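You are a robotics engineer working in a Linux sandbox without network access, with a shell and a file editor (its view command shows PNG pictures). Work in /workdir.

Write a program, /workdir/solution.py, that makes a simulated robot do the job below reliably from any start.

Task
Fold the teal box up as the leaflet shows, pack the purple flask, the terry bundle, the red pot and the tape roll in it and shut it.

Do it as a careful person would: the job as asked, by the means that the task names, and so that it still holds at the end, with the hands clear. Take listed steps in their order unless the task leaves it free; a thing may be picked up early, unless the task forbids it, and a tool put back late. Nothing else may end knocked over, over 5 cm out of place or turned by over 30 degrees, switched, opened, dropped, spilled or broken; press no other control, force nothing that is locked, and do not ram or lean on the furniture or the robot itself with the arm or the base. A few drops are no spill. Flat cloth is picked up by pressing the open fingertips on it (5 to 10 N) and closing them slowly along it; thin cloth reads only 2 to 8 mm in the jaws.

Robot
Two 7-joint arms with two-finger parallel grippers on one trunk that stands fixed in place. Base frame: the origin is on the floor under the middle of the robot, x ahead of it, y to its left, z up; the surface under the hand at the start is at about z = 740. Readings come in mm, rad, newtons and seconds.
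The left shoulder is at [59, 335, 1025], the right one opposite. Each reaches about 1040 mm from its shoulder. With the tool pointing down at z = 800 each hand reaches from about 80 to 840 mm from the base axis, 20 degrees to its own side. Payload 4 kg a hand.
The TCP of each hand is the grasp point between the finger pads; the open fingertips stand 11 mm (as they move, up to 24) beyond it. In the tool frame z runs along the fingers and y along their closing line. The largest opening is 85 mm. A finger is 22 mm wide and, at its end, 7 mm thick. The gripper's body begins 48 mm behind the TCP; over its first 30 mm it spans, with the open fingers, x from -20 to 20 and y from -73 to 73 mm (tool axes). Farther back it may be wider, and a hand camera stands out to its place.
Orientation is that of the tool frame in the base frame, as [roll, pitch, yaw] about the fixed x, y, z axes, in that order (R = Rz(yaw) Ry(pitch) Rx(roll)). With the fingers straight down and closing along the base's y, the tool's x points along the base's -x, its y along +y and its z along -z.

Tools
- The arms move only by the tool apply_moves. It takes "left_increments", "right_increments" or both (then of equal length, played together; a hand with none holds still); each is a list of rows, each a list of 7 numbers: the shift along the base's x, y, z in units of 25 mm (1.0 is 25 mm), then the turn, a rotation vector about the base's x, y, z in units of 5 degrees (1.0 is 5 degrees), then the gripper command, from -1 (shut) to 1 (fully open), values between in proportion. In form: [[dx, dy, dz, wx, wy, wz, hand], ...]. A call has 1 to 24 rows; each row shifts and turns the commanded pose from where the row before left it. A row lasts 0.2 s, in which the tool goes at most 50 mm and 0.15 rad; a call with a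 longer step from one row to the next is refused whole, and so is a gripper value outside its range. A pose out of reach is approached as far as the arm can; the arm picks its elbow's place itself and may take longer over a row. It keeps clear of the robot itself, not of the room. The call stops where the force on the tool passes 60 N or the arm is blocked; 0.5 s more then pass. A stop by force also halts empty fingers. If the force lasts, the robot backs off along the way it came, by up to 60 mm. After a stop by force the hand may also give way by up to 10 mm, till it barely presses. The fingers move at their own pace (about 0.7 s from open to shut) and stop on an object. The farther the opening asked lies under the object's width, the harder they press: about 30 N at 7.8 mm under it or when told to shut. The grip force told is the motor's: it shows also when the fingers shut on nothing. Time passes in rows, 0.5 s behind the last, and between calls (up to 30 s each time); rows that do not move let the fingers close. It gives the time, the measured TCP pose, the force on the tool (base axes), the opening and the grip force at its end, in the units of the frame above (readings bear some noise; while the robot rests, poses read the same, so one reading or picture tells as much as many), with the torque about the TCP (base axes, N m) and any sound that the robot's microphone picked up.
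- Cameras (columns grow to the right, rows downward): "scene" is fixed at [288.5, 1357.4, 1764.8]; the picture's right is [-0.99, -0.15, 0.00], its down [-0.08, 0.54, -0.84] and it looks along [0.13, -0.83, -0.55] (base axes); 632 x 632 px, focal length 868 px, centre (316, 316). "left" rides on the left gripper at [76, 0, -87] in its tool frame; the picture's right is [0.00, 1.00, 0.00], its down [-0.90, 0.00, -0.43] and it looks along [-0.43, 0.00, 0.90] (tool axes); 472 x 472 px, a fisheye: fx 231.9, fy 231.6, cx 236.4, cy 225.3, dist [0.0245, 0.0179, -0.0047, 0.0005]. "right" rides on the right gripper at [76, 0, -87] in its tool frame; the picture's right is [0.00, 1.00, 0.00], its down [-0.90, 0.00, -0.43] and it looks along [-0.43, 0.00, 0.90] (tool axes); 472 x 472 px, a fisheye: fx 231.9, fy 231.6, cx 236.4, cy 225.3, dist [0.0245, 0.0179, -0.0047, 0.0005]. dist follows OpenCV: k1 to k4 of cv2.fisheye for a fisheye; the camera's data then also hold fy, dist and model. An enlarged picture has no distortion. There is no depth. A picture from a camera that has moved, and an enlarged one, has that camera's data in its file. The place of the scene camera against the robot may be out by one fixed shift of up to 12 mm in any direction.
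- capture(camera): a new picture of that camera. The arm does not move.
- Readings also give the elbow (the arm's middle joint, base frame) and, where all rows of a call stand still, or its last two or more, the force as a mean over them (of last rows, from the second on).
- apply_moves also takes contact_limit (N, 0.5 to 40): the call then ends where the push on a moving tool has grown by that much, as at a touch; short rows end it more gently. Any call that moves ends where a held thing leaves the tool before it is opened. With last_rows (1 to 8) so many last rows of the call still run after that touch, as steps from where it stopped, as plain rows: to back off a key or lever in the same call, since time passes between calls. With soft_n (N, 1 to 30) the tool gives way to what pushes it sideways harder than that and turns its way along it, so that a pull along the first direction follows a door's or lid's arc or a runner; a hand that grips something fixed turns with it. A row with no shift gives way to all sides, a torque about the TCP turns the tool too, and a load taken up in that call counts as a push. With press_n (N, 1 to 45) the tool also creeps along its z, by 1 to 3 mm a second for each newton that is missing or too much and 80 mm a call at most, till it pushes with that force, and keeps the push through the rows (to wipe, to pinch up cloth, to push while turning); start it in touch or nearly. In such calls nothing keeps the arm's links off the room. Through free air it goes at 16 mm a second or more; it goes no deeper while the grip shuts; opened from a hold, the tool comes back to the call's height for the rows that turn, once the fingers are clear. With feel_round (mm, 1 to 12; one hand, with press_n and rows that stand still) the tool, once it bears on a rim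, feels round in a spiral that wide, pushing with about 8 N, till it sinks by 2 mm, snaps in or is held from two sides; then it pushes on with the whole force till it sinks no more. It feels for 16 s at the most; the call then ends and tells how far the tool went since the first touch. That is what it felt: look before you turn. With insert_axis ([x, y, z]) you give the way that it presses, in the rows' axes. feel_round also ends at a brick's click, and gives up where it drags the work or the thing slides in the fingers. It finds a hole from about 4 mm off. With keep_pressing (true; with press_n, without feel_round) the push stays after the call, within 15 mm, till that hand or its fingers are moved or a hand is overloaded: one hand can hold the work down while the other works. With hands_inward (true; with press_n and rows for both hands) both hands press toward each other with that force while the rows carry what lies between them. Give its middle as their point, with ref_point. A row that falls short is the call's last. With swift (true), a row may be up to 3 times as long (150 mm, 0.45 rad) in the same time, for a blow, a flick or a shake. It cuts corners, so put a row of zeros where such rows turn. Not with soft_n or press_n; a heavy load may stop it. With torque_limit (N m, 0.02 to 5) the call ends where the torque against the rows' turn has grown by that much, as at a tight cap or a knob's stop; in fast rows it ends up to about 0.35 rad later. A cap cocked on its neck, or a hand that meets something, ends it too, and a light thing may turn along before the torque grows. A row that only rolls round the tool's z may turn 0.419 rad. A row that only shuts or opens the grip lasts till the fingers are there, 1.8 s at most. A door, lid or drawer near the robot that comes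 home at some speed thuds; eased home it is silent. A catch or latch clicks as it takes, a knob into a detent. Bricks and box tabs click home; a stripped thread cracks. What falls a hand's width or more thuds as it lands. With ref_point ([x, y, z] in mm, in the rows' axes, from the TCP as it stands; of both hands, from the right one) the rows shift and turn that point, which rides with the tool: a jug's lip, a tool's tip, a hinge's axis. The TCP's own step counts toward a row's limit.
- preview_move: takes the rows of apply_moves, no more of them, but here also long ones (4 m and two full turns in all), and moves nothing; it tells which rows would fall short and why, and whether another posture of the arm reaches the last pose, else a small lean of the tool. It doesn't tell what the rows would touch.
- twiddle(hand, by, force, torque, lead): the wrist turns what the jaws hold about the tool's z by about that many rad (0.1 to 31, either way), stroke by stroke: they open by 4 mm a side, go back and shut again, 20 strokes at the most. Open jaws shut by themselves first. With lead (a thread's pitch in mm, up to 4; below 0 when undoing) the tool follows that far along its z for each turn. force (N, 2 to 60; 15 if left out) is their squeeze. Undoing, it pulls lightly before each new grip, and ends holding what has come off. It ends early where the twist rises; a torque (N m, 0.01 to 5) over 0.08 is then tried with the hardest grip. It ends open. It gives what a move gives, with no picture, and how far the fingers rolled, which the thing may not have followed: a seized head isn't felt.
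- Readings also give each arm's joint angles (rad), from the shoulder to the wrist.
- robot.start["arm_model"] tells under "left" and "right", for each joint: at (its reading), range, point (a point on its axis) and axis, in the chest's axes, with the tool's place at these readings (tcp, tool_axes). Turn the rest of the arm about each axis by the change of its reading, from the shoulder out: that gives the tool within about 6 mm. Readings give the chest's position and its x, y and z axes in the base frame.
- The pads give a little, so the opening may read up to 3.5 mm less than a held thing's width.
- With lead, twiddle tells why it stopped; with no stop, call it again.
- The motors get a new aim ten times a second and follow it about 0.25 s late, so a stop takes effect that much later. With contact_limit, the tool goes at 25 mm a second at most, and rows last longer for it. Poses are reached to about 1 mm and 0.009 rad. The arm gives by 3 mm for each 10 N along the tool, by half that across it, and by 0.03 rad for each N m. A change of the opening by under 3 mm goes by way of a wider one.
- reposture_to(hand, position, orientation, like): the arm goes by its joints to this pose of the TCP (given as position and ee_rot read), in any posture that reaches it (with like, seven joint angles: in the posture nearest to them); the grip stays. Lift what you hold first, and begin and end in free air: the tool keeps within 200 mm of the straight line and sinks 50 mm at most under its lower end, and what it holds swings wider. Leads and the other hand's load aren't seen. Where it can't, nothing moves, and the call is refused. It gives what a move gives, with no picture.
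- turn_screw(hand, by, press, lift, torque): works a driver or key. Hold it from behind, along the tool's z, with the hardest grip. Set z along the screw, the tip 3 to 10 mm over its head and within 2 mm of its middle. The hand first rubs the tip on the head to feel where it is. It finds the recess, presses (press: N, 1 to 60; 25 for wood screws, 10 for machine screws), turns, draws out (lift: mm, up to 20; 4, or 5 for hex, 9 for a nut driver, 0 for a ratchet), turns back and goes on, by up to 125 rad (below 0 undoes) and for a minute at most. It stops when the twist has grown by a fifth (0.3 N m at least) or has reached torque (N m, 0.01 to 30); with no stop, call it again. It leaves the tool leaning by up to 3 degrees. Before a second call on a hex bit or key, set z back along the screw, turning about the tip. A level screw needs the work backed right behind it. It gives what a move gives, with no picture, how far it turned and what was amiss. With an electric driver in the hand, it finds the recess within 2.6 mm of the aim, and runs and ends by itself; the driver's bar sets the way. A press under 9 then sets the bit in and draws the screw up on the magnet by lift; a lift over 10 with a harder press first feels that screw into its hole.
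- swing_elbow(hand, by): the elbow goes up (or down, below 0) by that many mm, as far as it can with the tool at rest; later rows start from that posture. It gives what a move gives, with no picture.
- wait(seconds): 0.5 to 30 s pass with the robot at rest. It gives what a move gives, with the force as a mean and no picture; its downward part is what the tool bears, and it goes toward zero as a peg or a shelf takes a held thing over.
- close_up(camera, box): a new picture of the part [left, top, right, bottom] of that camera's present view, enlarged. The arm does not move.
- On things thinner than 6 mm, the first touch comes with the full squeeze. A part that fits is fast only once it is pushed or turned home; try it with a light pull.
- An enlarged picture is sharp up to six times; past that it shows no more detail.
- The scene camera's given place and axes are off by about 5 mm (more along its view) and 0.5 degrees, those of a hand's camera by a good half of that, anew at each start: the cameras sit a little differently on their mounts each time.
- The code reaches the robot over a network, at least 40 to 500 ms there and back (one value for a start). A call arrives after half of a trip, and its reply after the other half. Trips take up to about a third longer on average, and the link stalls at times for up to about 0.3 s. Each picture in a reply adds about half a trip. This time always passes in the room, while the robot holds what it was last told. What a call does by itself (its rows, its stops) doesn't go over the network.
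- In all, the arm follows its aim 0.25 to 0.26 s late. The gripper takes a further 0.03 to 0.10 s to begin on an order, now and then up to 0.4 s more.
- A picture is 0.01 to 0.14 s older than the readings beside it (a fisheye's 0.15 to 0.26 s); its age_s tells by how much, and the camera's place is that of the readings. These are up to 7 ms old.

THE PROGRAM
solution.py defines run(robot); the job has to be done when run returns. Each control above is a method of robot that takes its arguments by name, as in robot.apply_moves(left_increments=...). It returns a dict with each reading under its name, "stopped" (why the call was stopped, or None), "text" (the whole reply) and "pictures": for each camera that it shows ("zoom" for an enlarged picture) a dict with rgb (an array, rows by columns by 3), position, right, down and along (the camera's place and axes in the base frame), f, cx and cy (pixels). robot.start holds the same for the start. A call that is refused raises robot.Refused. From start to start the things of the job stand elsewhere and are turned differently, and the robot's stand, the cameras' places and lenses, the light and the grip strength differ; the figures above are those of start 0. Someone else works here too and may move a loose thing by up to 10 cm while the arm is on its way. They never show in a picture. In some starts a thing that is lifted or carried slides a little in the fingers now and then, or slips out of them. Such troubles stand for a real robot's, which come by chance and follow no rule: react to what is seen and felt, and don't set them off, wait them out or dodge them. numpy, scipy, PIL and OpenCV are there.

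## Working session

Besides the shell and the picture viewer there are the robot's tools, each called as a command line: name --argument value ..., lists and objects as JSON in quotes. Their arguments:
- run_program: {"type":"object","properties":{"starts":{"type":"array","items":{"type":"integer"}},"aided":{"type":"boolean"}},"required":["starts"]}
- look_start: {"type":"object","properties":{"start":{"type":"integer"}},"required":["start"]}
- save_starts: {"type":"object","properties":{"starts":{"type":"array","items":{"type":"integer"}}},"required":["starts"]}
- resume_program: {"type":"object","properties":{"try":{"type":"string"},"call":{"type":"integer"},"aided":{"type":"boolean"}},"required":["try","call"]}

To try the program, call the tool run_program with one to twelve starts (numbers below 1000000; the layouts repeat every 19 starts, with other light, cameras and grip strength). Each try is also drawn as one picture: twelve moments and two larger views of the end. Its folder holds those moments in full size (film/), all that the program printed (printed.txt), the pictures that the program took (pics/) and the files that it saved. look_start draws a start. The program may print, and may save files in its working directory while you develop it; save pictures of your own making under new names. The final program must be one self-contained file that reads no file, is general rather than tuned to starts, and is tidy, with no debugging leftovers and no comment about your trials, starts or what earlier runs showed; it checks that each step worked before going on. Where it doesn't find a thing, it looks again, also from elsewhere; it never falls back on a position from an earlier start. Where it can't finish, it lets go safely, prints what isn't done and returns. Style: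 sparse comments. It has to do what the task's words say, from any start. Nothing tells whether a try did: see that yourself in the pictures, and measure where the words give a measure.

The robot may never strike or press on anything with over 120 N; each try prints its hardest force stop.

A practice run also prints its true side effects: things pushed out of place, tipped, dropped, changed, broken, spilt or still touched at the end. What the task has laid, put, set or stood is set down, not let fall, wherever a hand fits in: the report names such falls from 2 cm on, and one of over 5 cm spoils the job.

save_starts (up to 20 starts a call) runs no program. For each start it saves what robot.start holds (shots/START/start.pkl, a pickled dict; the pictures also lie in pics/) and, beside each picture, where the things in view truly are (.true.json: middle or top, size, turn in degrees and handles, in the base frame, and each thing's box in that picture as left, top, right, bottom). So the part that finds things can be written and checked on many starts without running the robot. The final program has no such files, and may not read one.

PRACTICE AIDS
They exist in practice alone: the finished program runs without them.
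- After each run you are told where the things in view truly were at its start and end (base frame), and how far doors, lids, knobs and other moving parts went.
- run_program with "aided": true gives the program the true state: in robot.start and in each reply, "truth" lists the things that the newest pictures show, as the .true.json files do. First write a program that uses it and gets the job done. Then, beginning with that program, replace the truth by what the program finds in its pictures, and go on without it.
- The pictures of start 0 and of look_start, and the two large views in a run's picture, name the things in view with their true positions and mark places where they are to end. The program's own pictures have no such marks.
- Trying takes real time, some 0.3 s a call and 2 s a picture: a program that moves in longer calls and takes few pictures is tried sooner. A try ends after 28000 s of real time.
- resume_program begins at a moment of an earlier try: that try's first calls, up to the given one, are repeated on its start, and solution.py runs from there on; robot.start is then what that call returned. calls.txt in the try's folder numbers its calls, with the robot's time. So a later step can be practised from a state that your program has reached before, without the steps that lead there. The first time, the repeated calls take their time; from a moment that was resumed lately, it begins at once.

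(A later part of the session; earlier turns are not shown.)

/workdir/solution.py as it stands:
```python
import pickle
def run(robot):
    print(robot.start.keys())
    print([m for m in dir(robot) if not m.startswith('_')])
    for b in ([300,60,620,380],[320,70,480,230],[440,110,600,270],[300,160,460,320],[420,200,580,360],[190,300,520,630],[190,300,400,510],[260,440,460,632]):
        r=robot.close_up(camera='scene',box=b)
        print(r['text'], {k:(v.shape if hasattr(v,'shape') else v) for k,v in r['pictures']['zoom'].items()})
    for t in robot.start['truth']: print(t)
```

View /workdir/shots/8/pics/000_scene.png

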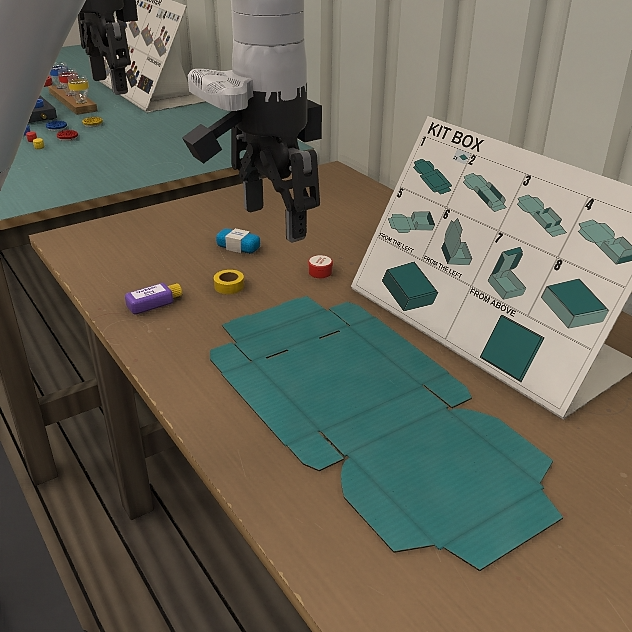

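run_program --starts '[8]' --aided true

```text
start 8: the program ran to its end; ended at 1 s after 8 calls; force stops 0; side effects: none; picture: runs/002_start8/film.png
truly, at the start (base frame, mm): teal box middle [589.0, -224.0, 741.0], turned 179.0 degrees; purple flask middle [453.0, 89.0, 753.0], turned 0.0 degrees; teal box inside top [589.0, -226.0, 743.0], turned 179.0 degrees; terry bundle middle [660.0, 188.0, 754.0], turned -59.0 degrees; red pot middle [733.0, 27.0, 752.0], turned -146.0 degrees; tape roll middle [578.0, 72.0, 749.0], turned -33.0 degrees; teal box right side middle [479.0, -223.0, 741.0], turned to 0.0 degrees (shut 90.0, open 0.0); teal box right back ear middle [478.0, -338.0, 741.0], turned to 0.0 degrees (shut 90.0, open 0.0); teal box right front ear middle [480.0, -108.0, 741.0], turned to -0.0 degrees (shut 90.0, open 0.0); teal box back wall middle [588.0, -339.0, 741.0], turned to -0.0 degrees (shut 90.0, open 0.0); teal box front wall middle [590.0, -109.0, 741.0], turned to -0.0 degrees (shut 90.0, open 0.0); teal box wall top middle [590.0, -81.0, 741.0], turned to -0.0 degrees (shut 90.0, open 0.0); teal box inner wall middle [590.0, -52.0, 741.0], turned to 0.0 degrees (shut 90.0, open 0.0); teal box left side middle [699.0, -225.0, 741.0], turned to 0.0 degrees (shut 90.0, open 0.0); teal box right lid wing middle [487.0, -451.0, 741.0], turned to 0.0 degrees (shut 90.0, open 0.0); teal box left back ear middle [697.0, -339.0, 741.0], turned to 0.0 degrees (shut 90.0, open 0.0)
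truly, at the end (base frame, mm): teal box middle [589.0, -224.0, 741.0], turned 179.0 degrees; purple flask middle [453.0, 89.0, 753.0], turned 0.0 degrees; teal box inside top [589.0, -226.0, 743.0], turned 179.0 degrees; terry bundle middle [660.0, 188.0, 754.0], turned -59.0 degrees; red pot middle [733.0, 27.0, 752.0], turned -146.0 degrees; tape roll middle [578.0, 72.0, 749.0], turned -33.0 degrees; teal box right side middle [479.0, -223.0, 741.0], turned to 0.0 degrees (shut 90.0, open 0.0); teal box right back ear middle [478.0, -338.0, 741.0], turned to 0.0 degrees (shut 90.0, open 0.0); teal box right front ear middle [480.0, -108.0, 741.0], turned to -0.0 degrees (shut 90.0, open 0.0); teal box back wall middle [588.0, -339.0, 741.0], turned to -0.0 degrees (shut 90.0, open 0.0); teal box front wall middle [590.0, -109.0, 741.0], turned to -0.0 degrees (shut 90.0, open 0.0); teal box wall top middle [590.0, -81.0, 741.0], turned to -0.0 degrees (shut 90.0, open 0.0); teal box inner wall middle [590.0, -52.0, 741.0], turned to 0.0 degrees (shut 90.0, open 0.0); teal box left side middle [699.0, -225.0, 741.0], turned to 0.0 degrees (shut 90.0, open 0.0); teal box right lid wing middle [487.0, -451.0, 741.0], turned to 0.0 degrees (shut 90.0, open 0.0); teal box left back ear middle [697.0, -339.0, 741.0], turned to 0.0 degrees (shut 90.0, open 0.0)
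truly, parts that move: teal box right side turns from 90 (shut) to 0 (open) degrees: 0 at the start, 0 to 0 on the way, 0 at the end; teal box right back ear turns from 90 (shut) to 0 (open) degrees: 0 at the start, 0 to 0 on the way, 0 at the end; teal box right front ear turns from 90 (shut) to 0 (open) degrees: -0 at the start, -0 to -0 on the way, -0 at the end; teal box back wall turns from 90 (shut) to 0 (open) degrees: -0 at the start, -0 to -0 on the way, -0 at the end; teal box front wall turns from 90 (shut) to 0 (open) degrees: -0 at the start, -0 to -0 on the way, -0 at the end; teal box wall top turns from 90 (shut) to 0 (open) degrees: -0 at the start, -0 to -0 on the way, -0 at the end; teal box inner wall turns from 90 (shut) to 0 (open) degrees: 0 at the start, 0 to 0 on the way, 0 at the end; teal box left side turns from 90 (shut) to 0 (open) degrees: 0 at the start, 0 to 0 on the way, 0 at the end
', 'top': [589.0, -226.0, 743.0], 'size': [141.0, 141.0], 'yaw': 179.0}
{'name': 'terry bundle', 'centre': [660.0, 188.0, 754.0], 'size': [80.0, 36.0, 28.0], 'yaw': -59.0, 'tilt': 0, 'foot_top_z': [740.0, 768.0]}
{'name': 'red pot', 'centre': [733.0, 27.0, 752.0], 'size': [43.0, 43.0, 24.0], 'yaw': -146.0, 'tilt': 0, 'foot_top_z': [740.0, 764.0]}
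{'name': 'tape roll', 'centre': [578.0, 72.0, 749.0], 'size': [50.0, 50.0, 19.0], 'yaw': -33.0, 'tilt': 0, 'foot_top_z': [740.0, 759.0]}
{'name': 'teal box right side', 'centre': [479.0, -223.0, 741.0], 'moves': 'turns', 'axis': [0.01, 1.0, 0.0], 'pivot': [505.0, -224.0, 741.0], 'now': 0.0, 'shut_open': [90.0, 0.0]}
{'name': 'teal box right back ear', 'centre': [478.0, -338.0, 741.0], 'handles': [[482.0, -360.0, 741.0]], 'moves': 'turns', 'axis': [-1.0, 0.01, 0.0], 'pivot': [478.0, -309.0, 741.0], 'now': 0.0, 'shut_open': [90.0, 0.0]}
{'name': 'teal box right front ear', 'centre': [480.0, -108.0, 741.0], 'handles': [[485.0, -86.0, 741.0]], 'moves': 'turns', 'axis': [1.0, -0.01, 0.0], 'pivot': [479.0, -138.0, 741.0], 'now': -0.0, 'shut_open': [90.0, 0.0]}
{'name': 'teal box back wall', 'centre': [588.0, -339.0, 741.0], 'moves': 'turns', 'axis': [-1.0, 0.01, 0.0], 'pivot': [588.0, -313.0, 741.0], 'now': -0.0, 'shut_open': [90.0, 0.0]}
{'name': 'teal box front wall', 'centre': [590.0, -109.0, 741.0], 'moves': 'turns', 'axis': [1.0, -0.01, 0.0], 'pivot': [590.0, -135.0, 741.0], 'now': -0.0, 'shut_open': [90.0, 0.0]}
{'name': 'teal box wall top', 'centre': [590.0, -81.0, 741.0], 'moves': 'turns', 'axis': [1.0, -0.01, 0.0], 'pivot': [590.0, -84.0, 741.0], 'now': -0.0, 'shut_open': [90.0, 0.0]}
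{'name': 'teal box inner wall', 'centre': [590.0, -52.0, 741.0], 'handles': [[591.0, -35.0, 741.0]], 'moves': 'turns', 'axis': [1.0, -0.01, 0.0], 'pivot': [590.0, -77.0, 741.0], 'now': 0.0, 'shut_open': [90.0, 0.0]}
{'name': 'teal box left side', 'centre': [699.0, -225.0, 741.0], 'moves': 'turns', 'axis': [-0.01, -1.0, 0.0], 'pivot': [673.0, -225.0, 741.0], 'now': 0.0, 'shut_open': [90.0, 0.0]}
{'name': 'teal box right lid wing', 'centre': [487.0, -451.0, 741.0], 'handles': [[472.0, -463.0, 741.0]], 'moves': 'turns', 'axis': [0.01, 1.0, 0.0], 'pivot': [507.0, -448.0, 741.0], 'now': 0.0, 'shut_open': [90.0, 0.0]}
{'name': 'teal box left back ear', 'centre': [697.0, -339.0, 741.0], 'handles': [[687.0, -361.0, 741.0]], 'moves': 'turns', 'axis': [-1.0, 0.01, 0.0], 'pivot': [698.0, -311.0, 741.0], 'now': 0.0, 'shut_open': [90.0, 0.0]}
```

```bash
cd /workdir && ls -R runs/002_start8; head -c 2500 runs/002_start8/printed.txt; cat runs/002_start8/calls.txt
```

```text
runs/002_start8:
calls.txt
film
film.png
pics
printed.txt
solution.py

runs/002_start8/film:
00_0s.png
01_0s.png
02_0s.png
03_0s.png
04_0s.png
05_0s.png
06_1s.png
07_1s.png
08_1s.png
09_1s.png
10_1s.png
11_1s.png

runs/002_start8/pics:
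000_left.json
000_left.png
000_right.json
000_right.png
000_scene.json
000_scene.png
001_zoom.json
001_zoom.png
002_zoom.json
002_zoom.png
003_zoom.json
003_zoom.png
004_zoom.json
004_zoom.png
005_zoom.json
005_zoom.png
006_zoom.json
006_zoom.png
007_zoom.json
007_zoom.png
008_zoom.json
008_zoom.png
dict_keys(['stopped', 'text', 't', 'left_position', 'left_ee_rot', 'left_ft_force', 'left_torque', 'left_opening', 'left_grasp_force', 'left_joint angles', 'left_elbow', 'right_position', 'right_ee_rot', 'right_ft_force', 'right_torque', 'right_opening', 'right_grasp_force', 'right_joint angles', 'right_elbow', 'chest position', 'chest axes', 'truth', 'pictures', 'arm_model'])
['Refused', 'start']
1.98 times; it has an f, cx and cy of its own {'position': (3,), 'right': (3,), 'down': (3,), 'along': (3,), 'f': 1417.3, 'cx': 31.6, 'cy': 505.6, 'age_s': 0.09, 'rgb': (632, 632, 3)}
3.95 times; it has an f, cx and cy of its own {'position': (3,), 'right': (3,), 'down': (3,), 'along': (3,), 'f': 2834.5, 'cx': -15.8, 'cy': 971.7, 'age_s': 0.104, 'rgb': (632, 632, 3)}
3.95 times; it has an f, cx and cy of its own {'position': (3,), 'right': (3,), 'down': (3,), 'along': (3,), 'f': 2834.5, 'cx': -489.8, 'cy': 813.7, 'age_s': 0.051, 'rgb': (632, 632, 3)}
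3.95 times; it has an f, cx and cy of its own {'position': (3,), 'right': (3,), 'down': (3,), 'along': (3,), 'f': 2834.5, 'cx': 63.2, 'cy': 616.2, 'age_s': 0.065, 'rgb': (632, 632, 3)}
3.95 times; it has an f, cx and cy of its own {'position': (3,), 'right': (3,), 'down': (3,), 'along': (3,), 'f': 2834.5, 'cx': -410.8, 'cy': 458.2, 'age_s': 0.079, 'rgb': (632, 632, 3)}
1.92 times; it has an f, cx and cy of its own {'position': (3,), 'right': (3,), 'down': (3,), 'along': (3,), 'f': 1374.3, 'cx': 241.3, 'cy': 30.6, 'age_s': 0.082, 'rgb': (632, 632, 3)}
3.01 times; it has an f, cx and cy of its own {'position': (3,), 'right': (3,), 'down': (3,), 'along': (3,), 'f': 2159.6, 'cx': 379.2, 'cy': 48.2, 'age_s': 0.096, 'rgb': (632, 632, 3)}
3.16 times; it has an f, cx and cy of its own {'position': (3,), 'right': (3,), 'down': (3,), 'along': (3,), 'f': 2267.6, 'cx': 177.0, 'cy': -366.6, 'age_s': 0.099, 'rgb': (632, 632, 3)}
{'name': 'teal box', 'centre': [589.0, -224.0, 741.0], 'size': [168.0, 178.0, 3.0], 'yaw': 179.0, 'tilt': 0, 'foot_top_z': [740.0, 743.0]}
{'name': 'purple flask', 'centre': [453.0, 89.0, 753.0], 'size': [88.0, 36.0, 26.0], 'yaw': 0.0, 'tilt': 0, 'foot_top_z': [740.0, 766.0]}
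{'name': 'teal box inside', 'top': [589.0, -226.0, 743.0], 'size': [141.0, 141.0], 'yaw': 179.0}
{'name': 'terry bundle', 'centre': [660.0, 188.0, 754.0], 'size': [80.0, 36.0, 28.0], 'yaw': -59.0, 'tilt': 0, 'foot_top_z': [740.0, 768.0]}
{'name': 'red pot', 'centre': [733.0, 27.0, 752.0], 'size': [43.0, 43.0, 24.0], 'yaw': -146.0, 'ti1 0.1 s close_up
2 0.1 s close_up
3 0.2 s close_up
4 0.3 s close_up
5 0.4 s close_up
6 0.4 s close_up
7 0.5 s close_up
8 0.6 s close_up
```

```bash
cd /workdir && python3 -c "
from PIL import Image
im=Image.new('RGB',(1264,1264))
for k,i in enumerate([2,3,4,5]):
    im.paste(Image.open(f'runs/002_start8/pics/00{i}_zoom.png'),((k%2)*632,(k//2)*632))
im.save('pics/leaf.png')"
```

```text
(no output)
```

View /workdir/pics/leaf.png

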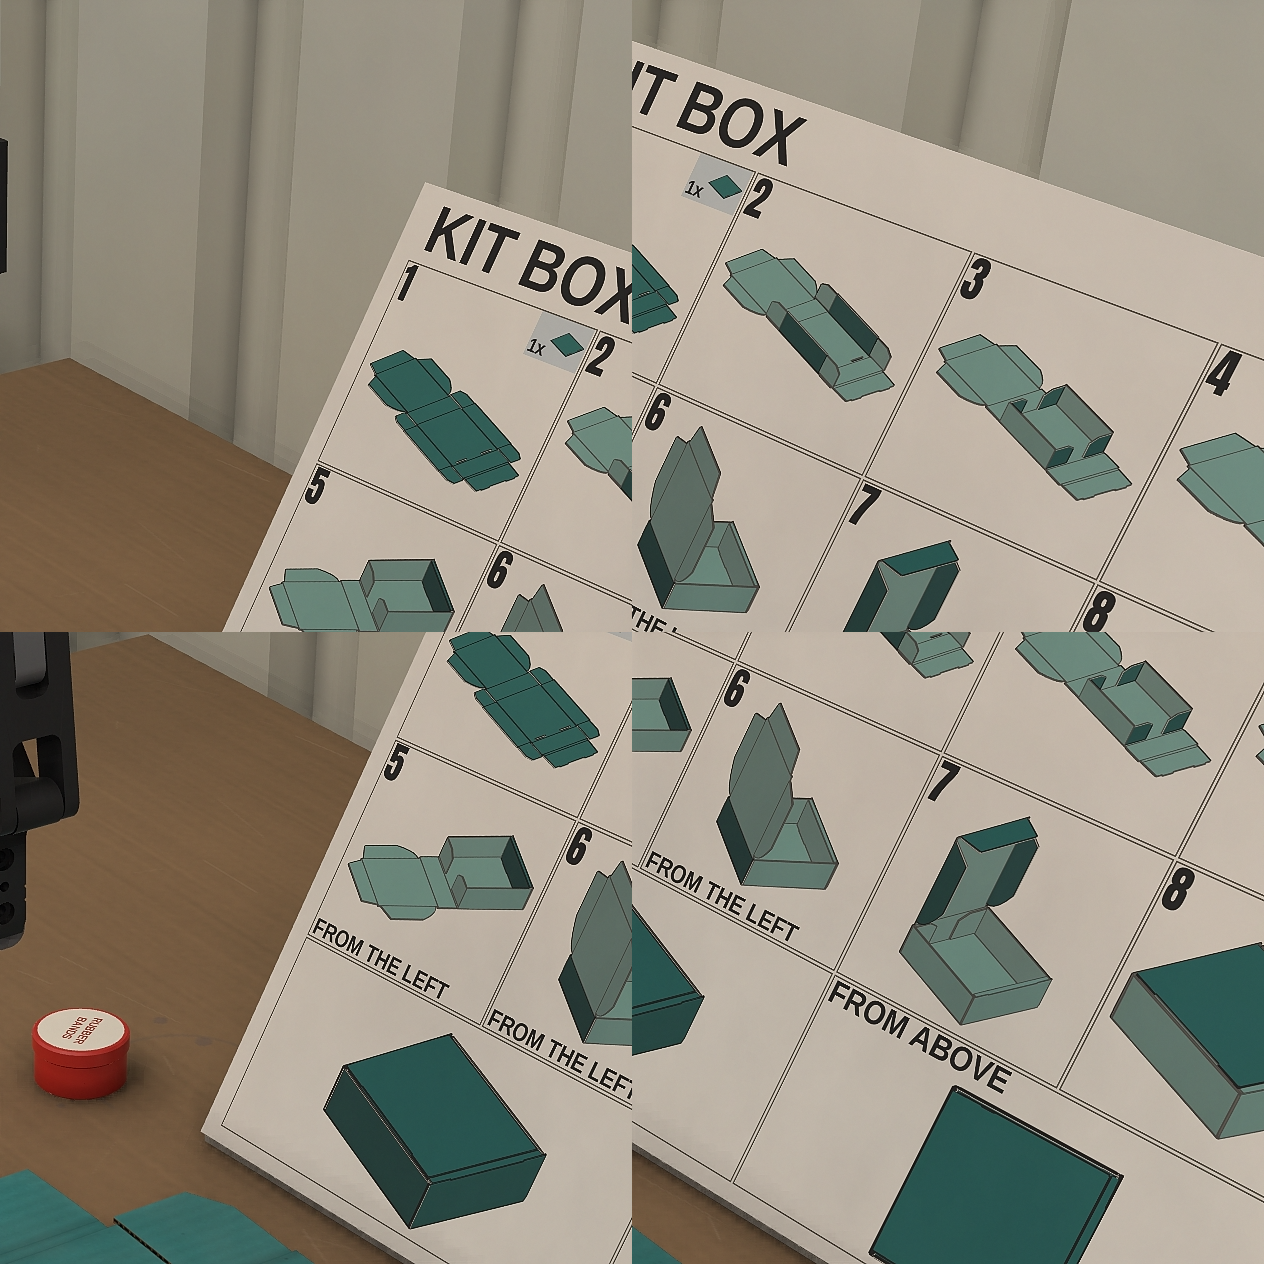

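View /workdir/runs/002_start8/pics/007_zoom.png

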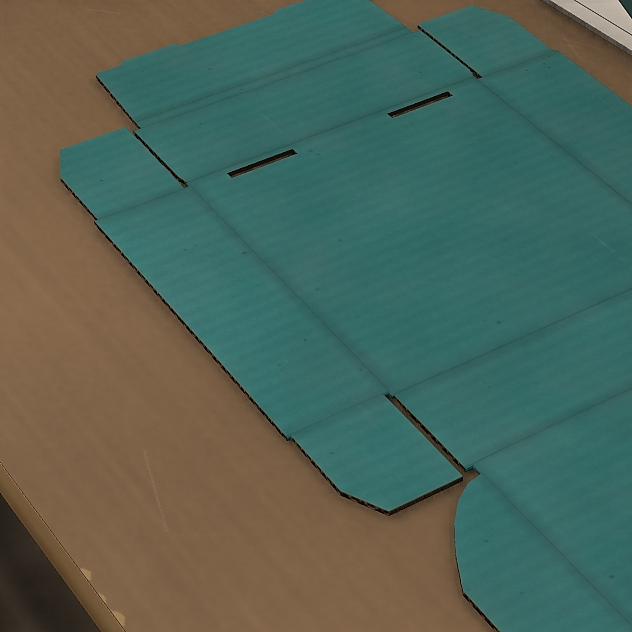

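View /workdir/runs/002_start8/film.png

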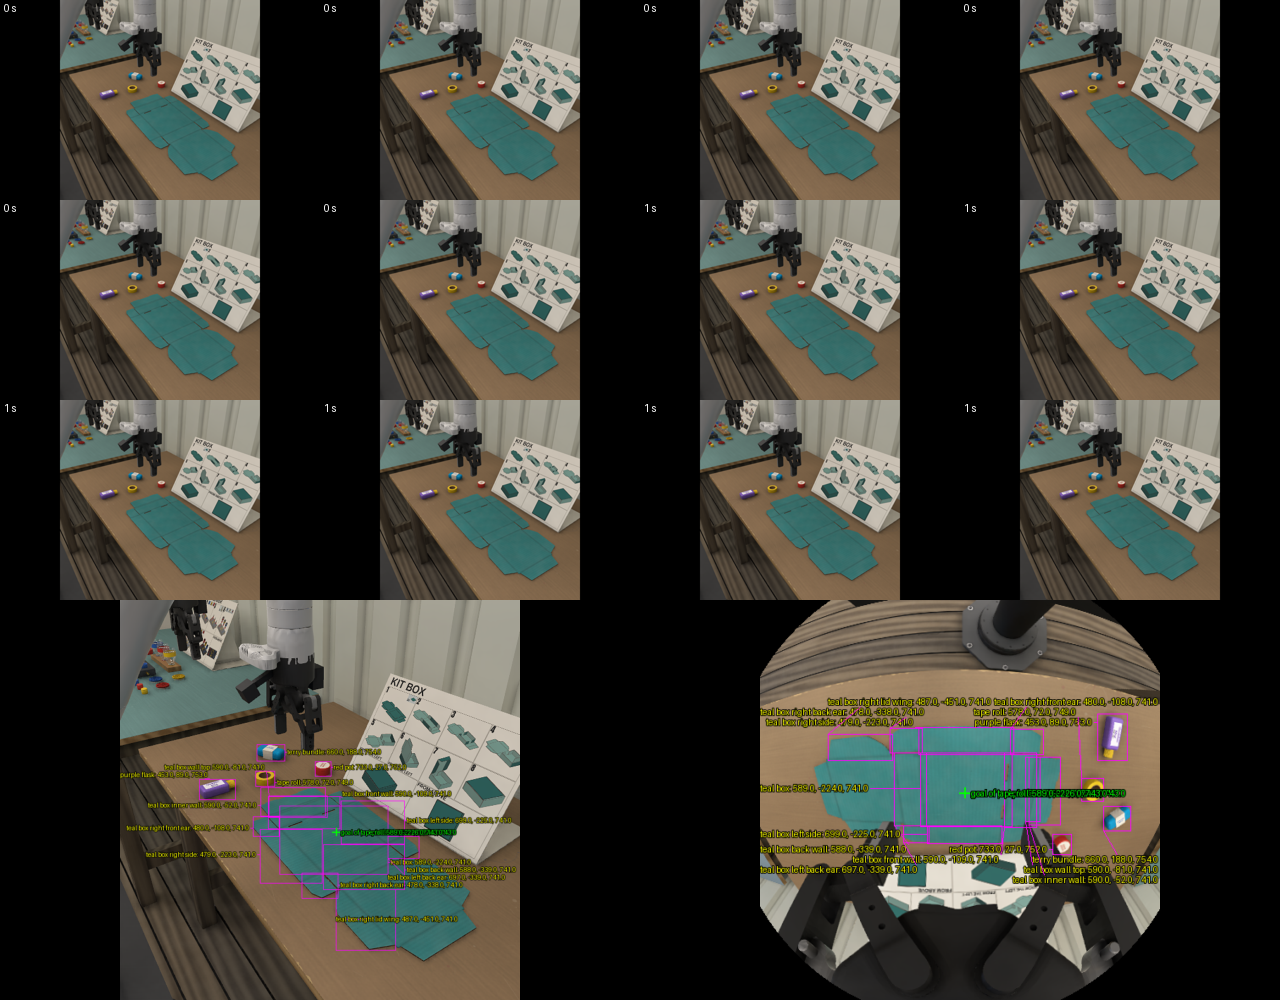

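```bash
cd /workdir && cat > geo.py <<'E'
import json,numpy as np,collections
acc=collections.defaultdict(list)
for s in range(19):
    T={}
    for c in ['scene','left','right']:
        for t in json.load(open(f'shots/{s}/pics/000_{c}.true.json'))['things']: T[t['name']]=t
    b=T['teal box']; c=np.array(b['centre'][:2]); th=np.radians(b['yaw']-180)
    # refine with sides
    R=np.array([[np.cos(th),-np.sin(th)],[np.sin(th),np.cos(th)]])
    for n,t in T.items():
        if 'moves' in t:
            acc[n].append(np.r_[(np.array(t['centre'][:2])-c)@R,(np.array(t['pivot'][:2])-c)@R, (np.array(t.get('handles',[t['centre']])[0][:2])-c)@R])
    if 'leaflet' in T:
        l=T['leaflet']; print(s,'leaflet',((np.array(l['centre'][:2])-c)@R).round(),l['yaw'],b['yaw'])
for n,a in sorted(acc.items()): print(n,len(a),np.mean(a,0).round(1))
E
python3 geo.py
cat > rect.py <<'E'
import json,numpy as np,cv2
def load(p):
    d=json.load(open(p[:-4]+'.json')); d['rgb']=cv2.imread(p)[...,::-1]; return d
def proj(c,P):
    d=P-np.array(c['position']); x=d@np.array(c['right']); y=d@np.array(c['down']); z=d@np.array(c['along'])
    if c.get('model')=='fisheye':
        r=np.hypot(x,y)+1e-9; t=np.arctan2(r,z); k=c['dist']; td=t*(1+k[0]*t**2+k[1]*t**4+k[2]*t**6+k[3]*t**8)
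        return np.stack([c['f']*td*x/r+c['cx'],c['fy']*td*y/r+c['cy']],-1)
    return np.stack([c['f']*x/z+c['cx'],c['f']*y/z+c['cy']],-1)
def rect(c,o,th,u0,u1,v0,v1,s,z=743):
    U,V=np.meshgrid(np.arange(u0,u1,1/s),np.arange(v1,v0,-1/s))
    P=np.stack([o[0]+U*np.cos(th)-V*np.sin(th),o[1]+U*np.sin(th)+V*np.cos(th),0*U+z],-1)
    q=(proj(c,P)-0.5).astype(np.float32)
    return cv2.remap(np.ascontiguousarray(c['rgb']),q[...,0],q[...,1],cv2.INTER_LINEAR)
E
python3 -c "
from rect import *
import pickle
ims=[]
for s in range(19):
    d=pickle.load(open(f'shots/{s}/start.pkl','rb'))
    im=rect(d['pictures']['scene'],(0,0),0,100,1100,-800,600,0.35,740)
    for x in range(100,1100,100): cv2.line(im,(int((x-100)*.35),0),(int((x-100)*.35),490),(255,255,0) if x==500 else (90,90,90),1)
    for y in range(-800,600,100): cv2.line(im,(0,int((600-y)*.35)),(350,int((600-y)*.35)),(255,255,0) if y==0 else (90,90,90),1)
    cv2.putText(im,str(s),(5,25),0,1,(255,255,255),2)
    ims.append(im[:490,:350])
ims.append(ims[0]*0)
cv2.imwrite('pics/tops.png',np.vstack([np.hstack(ims[i*5:i*5+5]) for i in range(4)])[...,::-1])
"
```

```text
0 leaflet [372.  13.] -105.0 -176.0
5 leaflet [254.   2.] -91.0 168.0
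6 leaflet [224. 156.] -101.0 156.0
7 leaflet [278.  38.] -95.0 160.0
13 leaflet [347.  84.] -94.0 166.0
teal box back wall 19 [   0.2 -114.7    0.   -89.     0.2 -114.7]
teal box front wall 19 [-1.00e-01  1.15e+02 -2.00e-01  8.93e+01 -1.00e-01  1.15e+02]
teal box inner wall 13 [-2.000e-01  1.722e+02 -1.000e-01  1.470e+02 -2.000e-01  1.893e+02]
teal box left back ear 17 [ 109.5 -113.9  110.2  -85.4   99.4 -136. ]
teal box left front ear 11 [109.3 115.3 110.   86.   98.9 138. ]
teal box left lid wing 4 [  99.6 -227.3   79.7 -224.4  114.5 -239.2]
teal box left side 19 [109.5   0.3  84.    0.2 109.5   0.3]
teal box lid 8 [   0.6 -224.     0.3 -139.8    0.6 -224. ]
teal box lid flap 1 [  -0.6 -329.2   -0.9 -308.4   -1.4 -343.4]
teal box right back ear 16 [-109.4 -114.3 -110.2  -85.7 -105.2 -136.3]
teal box right front ear 15 [-109.6  115.  -110.3   85.9 -105.3  137.8]
teal box right lid wing 8 [ -98.9 -227.7  -79.1 -224.4 -113.9 -239.7]
teal box right side 19 [-1.098e+02 -1.000e-01 -8.400e+01 -1.000e-01 -1.098e+02 -1.000e-01]
teal box wall top 16 [ -0.3 143.8  -0.3 140.2  -0.3 143.8]
```

View /workdir/pics/tops.png

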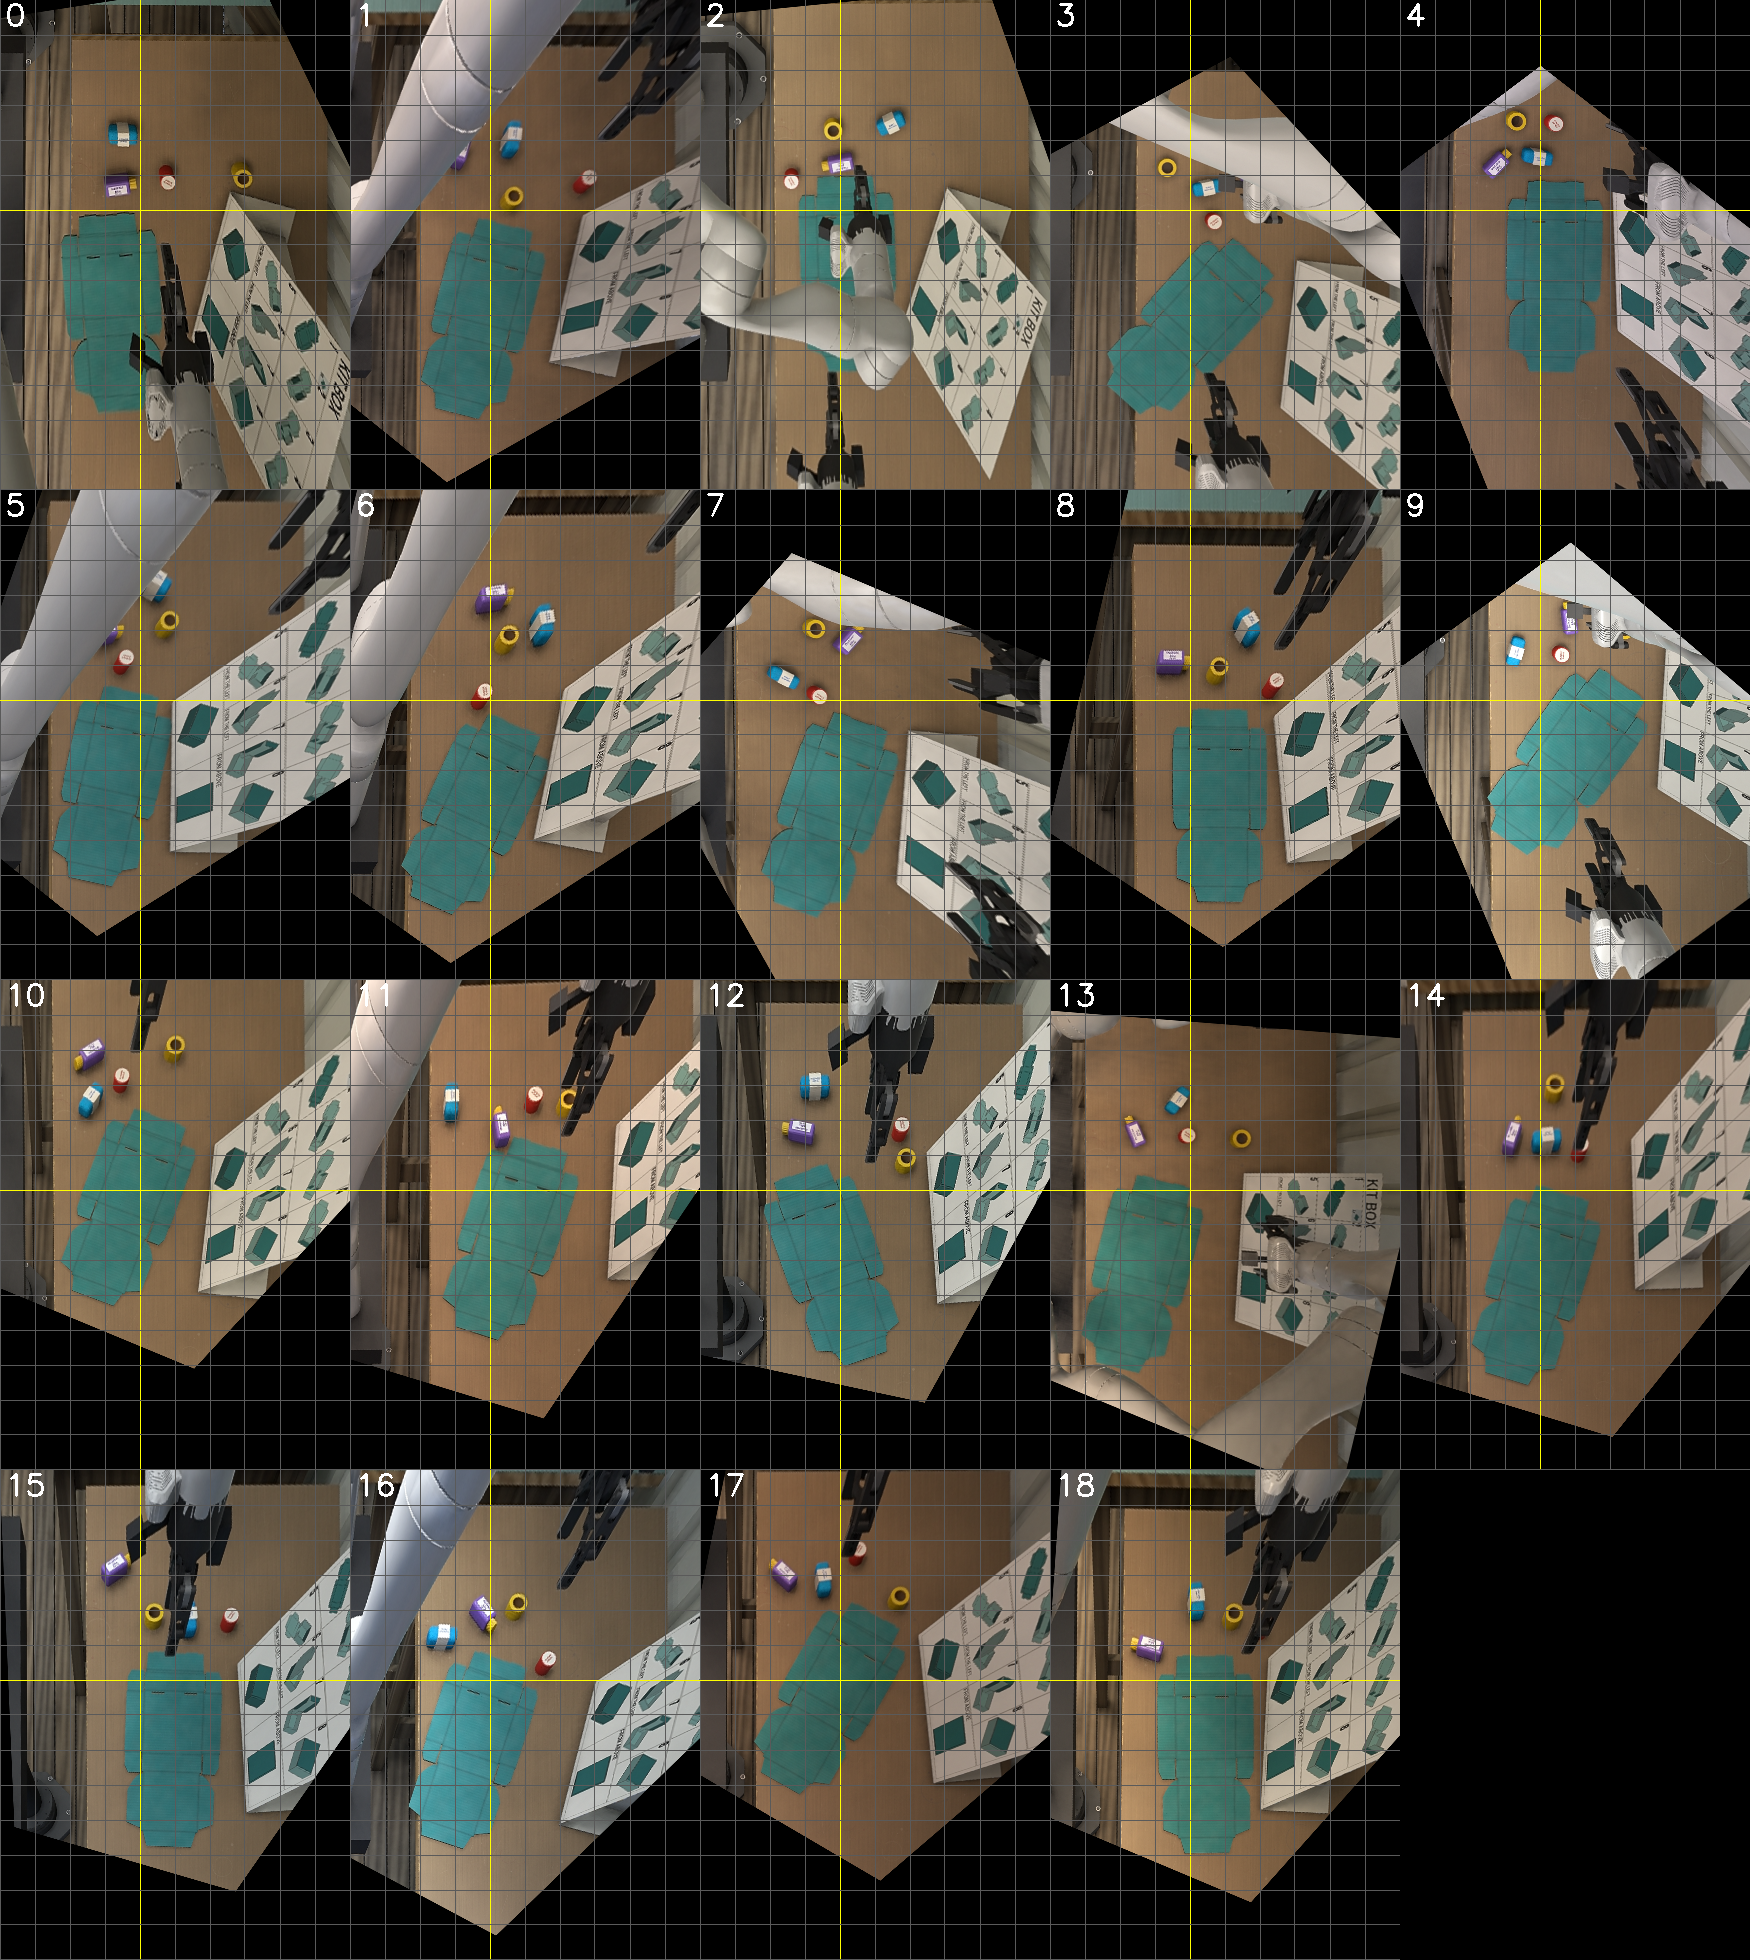

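```bash
cd /workdir && python3 -c "
from rect import *
th=np.radians(-0.6)
S=3
c=load('runs/002_start8/pics/006_zoom.png'); c7=load('runs/002_start8/pics/007_zoom.png'); c8=load('runs/002_start8/pics/008_zoom.png')
im=rect(c,(589,-224),th,-160,160,-370,220,S)
for cc in (c7,c8):
    i2=rect(cc,(589,-224),th,-160,160,-370,220,S); m=cv2.erode((i2.sum(2)>0).astype(np.uint8),np.ones((5,5)))>0; im[m]=i2[m]
im=np.clip((im.astype(float)-30)*2,0,255).astype(np.uint8)
for u in range(-160,160,20): cv2.line(im,((u+160)*S,0),((u+160)*S,12),(255,255,255)); cv2.putText(im,str(u),((u+160)*S-10,25),0,.4,(255,255,255))
for v in range(-360,220,20): cv2.line(im,(0,(220-v)*S),(12,(220-v)*S),(255,255,255)); cv2.putText(im,str(v),(14,(220-v)*S+4),0,.4,(255,255,255))
cv2.imwrite('pics/blank.png',im[...,::-1])
"
```

```text
(no output)
```

View /workdir/pics/blank.png

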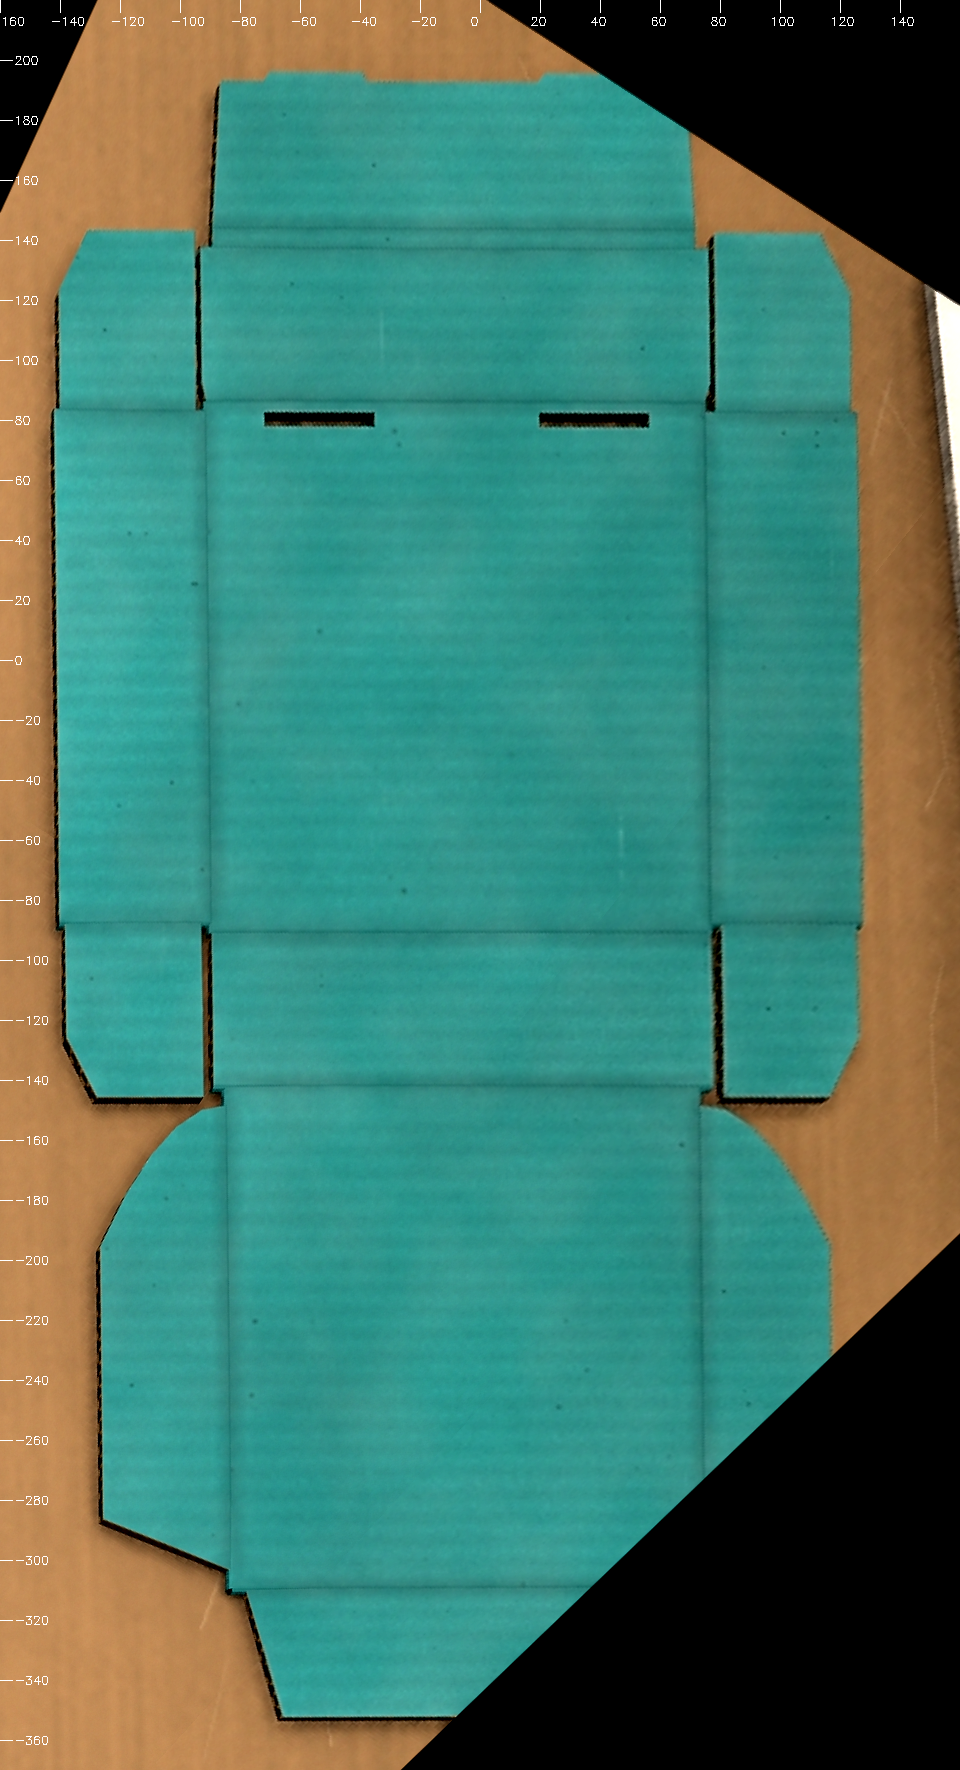

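```bash
mkdir -p /workdir/dev && cd /workdir && cat > dev/lib.py <<'E'
import time
import numpy as np
import cv2
from scipy.spatial.transform import Rotation as Rot

Z = np.array([0., 0., 1.])
def unit(v):
    v = np.asarray(v, float); return v / np.linalg.norm(v)
def tip_len(w):
    return 11 + np.sqrt(57.5**2 - (37 - (85.4 - w) / 2)**2) - 44
def frame(along, cam):
    z = unit(along); x = np.asarray(cam, float); x = unit(x - z * (x @ z))
    return np.stack([x, np.cross(z, x), z], 1)
def rot(axis, deg):
    return Rot.from_rotvec(unit(axis) * np.radians(deg)).as_matrix()

class Bot:
    def __init__(s, robot):
        s.robot = robot; s.last = robot.start; s.cmd = {}; s.w = {}; s.T = {}
        for h in ('left', 'right'):
            s.sync(h); s.w[h] = 85. if s.last[h + '_opening'] > 80 else (0. if s.last[h + '_opening'] < 5 else s.last[h + '_opening'])
        s.take(robot.start)
    def take(s, r):
        if 'left_position' in r: s.last = r
        for t in r.get('truth', []) or []: s.T[t['name'].replace('teal box ', '')] = t
        return r
    def pose(s, h):
        return np.array(s.last[h + '_position']), Rot.from_euler('xyz', s.last[h + '_ee_rot']).as_matrix()
    def force(s, h): return np.array(s.last[h + '_ft_force'])
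    def sync(s, h): s.cmd[h] = s.pose(h)
    def go(s, left=None, right=None, step=30., turn=0.12, **kw):
        """each: list of (p, R, w)"""
        ways = {h: v for h, v in (('left', left), ('right', right)) if v}
        n = max(len(v) for v in ways.values()); rows = {h: [] for h in ways}
        cur = {h: s.cmd[h] for h in ways}
        for i in range(n):
            d = {}; k = 1
            for h, v in ways.items():
                p, R, w = v[min(i, len(v) - 1)]
                dp = p - cur[h][0]; dr = Rot.from_matrix(R @ cur[h][1].T).as_rotvec()
                d[h] = dp, dr, w; cur[h] = (np.array(p, float), R)
                k = max(k, int(np.ceil(np.linalg.norm(dp) / step - 1e-6)), int(np.ceil(np.linalg.norm(dr) / turn - 1e-6)))
            for h, (dp, dr, w) in d.items():
                rows[h] += [list(dp / k / 25) + list(np.degrees(dr) / k / 5) + [w / 42.5 - 1]] * k
                s.w[h] = w
        m = len(next(iter(rows.values())))
        for i in range(0, m, 24):
            r = s.take(s.robot.apply_moves(**{h + '_increments': [[float(x) for x in q] for q in v[i:i + 24]] for h, v in rows.items()}, **kw))
            if r['stopped']:
                for h in ways: s.sync(h)
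                return r
        for h in ways: s.cmd[h] = cur[h]
        return r
    def show(s, tag='', hands=('left', 'right')):
        o = tag
        for h in hands:
            p, R = s.pose(h)
            o += f" | {h[0]} p{p.round(1)} e{(p - s.cmd[h][0]).round(1)} a{np.degrees(np.linalg.norm(Rot.from_matrix(R @ s.cmd[h][1].T).as_rotvec())):.1f} F{s.force(h)} w{s.last[h + '_opening']}"
        print(o, s.last['stopped'] or '')
    def angles(s, *names):
        print('   ', {n.replace('left ', 'L').replace('right ', 'R'): t['now'] for n, t in s.T.items() if 'now' in t and (not names or n in names)}, s.T['teal box']['centre'], s.T['teal box']['yaw'], s.T['teal box']['tilt'])
E
cat > dev/e1.py <<'E'
def run(robot):
    b = Bot(robot)
    o = np.array(b.T['teal box']['centre']); o[2] = 740
    Rb = rot(Z, b.T['teal box']['yaw'] - 180)
    P = lambda u, v, z: o + Rb @ np.array([u, v, z])
    def tip(p, R, w=0.): return (p - R[:, 2] * tip_len(w), R, w)
    RL = Rb @ frame([0, -.3, -1], [0, 1, 0]); RR = Rb @ frame([0, 0, -1], [0, -1, 0])
    t0 = time.time()
    r = b.go(left=[tip(P(40, 60, 120), RL)], right=[tip(P(-150, -50, 120), RR)])
    print(r['text'], list(r['pictures']), time.time() - t0); b.show()
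    b.go(left=[tip(P(40, 60, 15), RL)], right=[tip(P(-150, -50, 10), RR)]); b.show()
    r = b.go(left=[tip(P(40, 60, -5), RL)], step=2, contact_limit=5); b.show('touchL'); print(r['text'])
    r = b.go(right=[tip(P(-150, -50, -5), RR)], step=2, contact_limit=3); b.show('touchR')
    r = b.go(left=[(*b.cmd['left'], 0.)] * 5, press_n=15, keep_pressing=True); b.show('press'); print(r['text'])
    p = b.pose('right')[0]
    b.go(right=[(p + [0, 0, 1.5], RR, 0.)]); b.show('up')
    for i in range(8):
        b.go(right=[(b.cmd['right'][0] + Rb @ [1.5, 0, 0], RR, 0.)]); b.show('in')
        if b.force('right')[0] < -3: break
    for i in range(6):
        b.go(right=[(b.cmd['right'][0] + Rb @ [.5, 0, 3], RR, 0.)]); b.show('lift')
        b.take(robot.capture(camera='right')); b.angles('right side')
E
cat dev/lib.py dev/e1.py > solution.py
```

```text
(no output)
```

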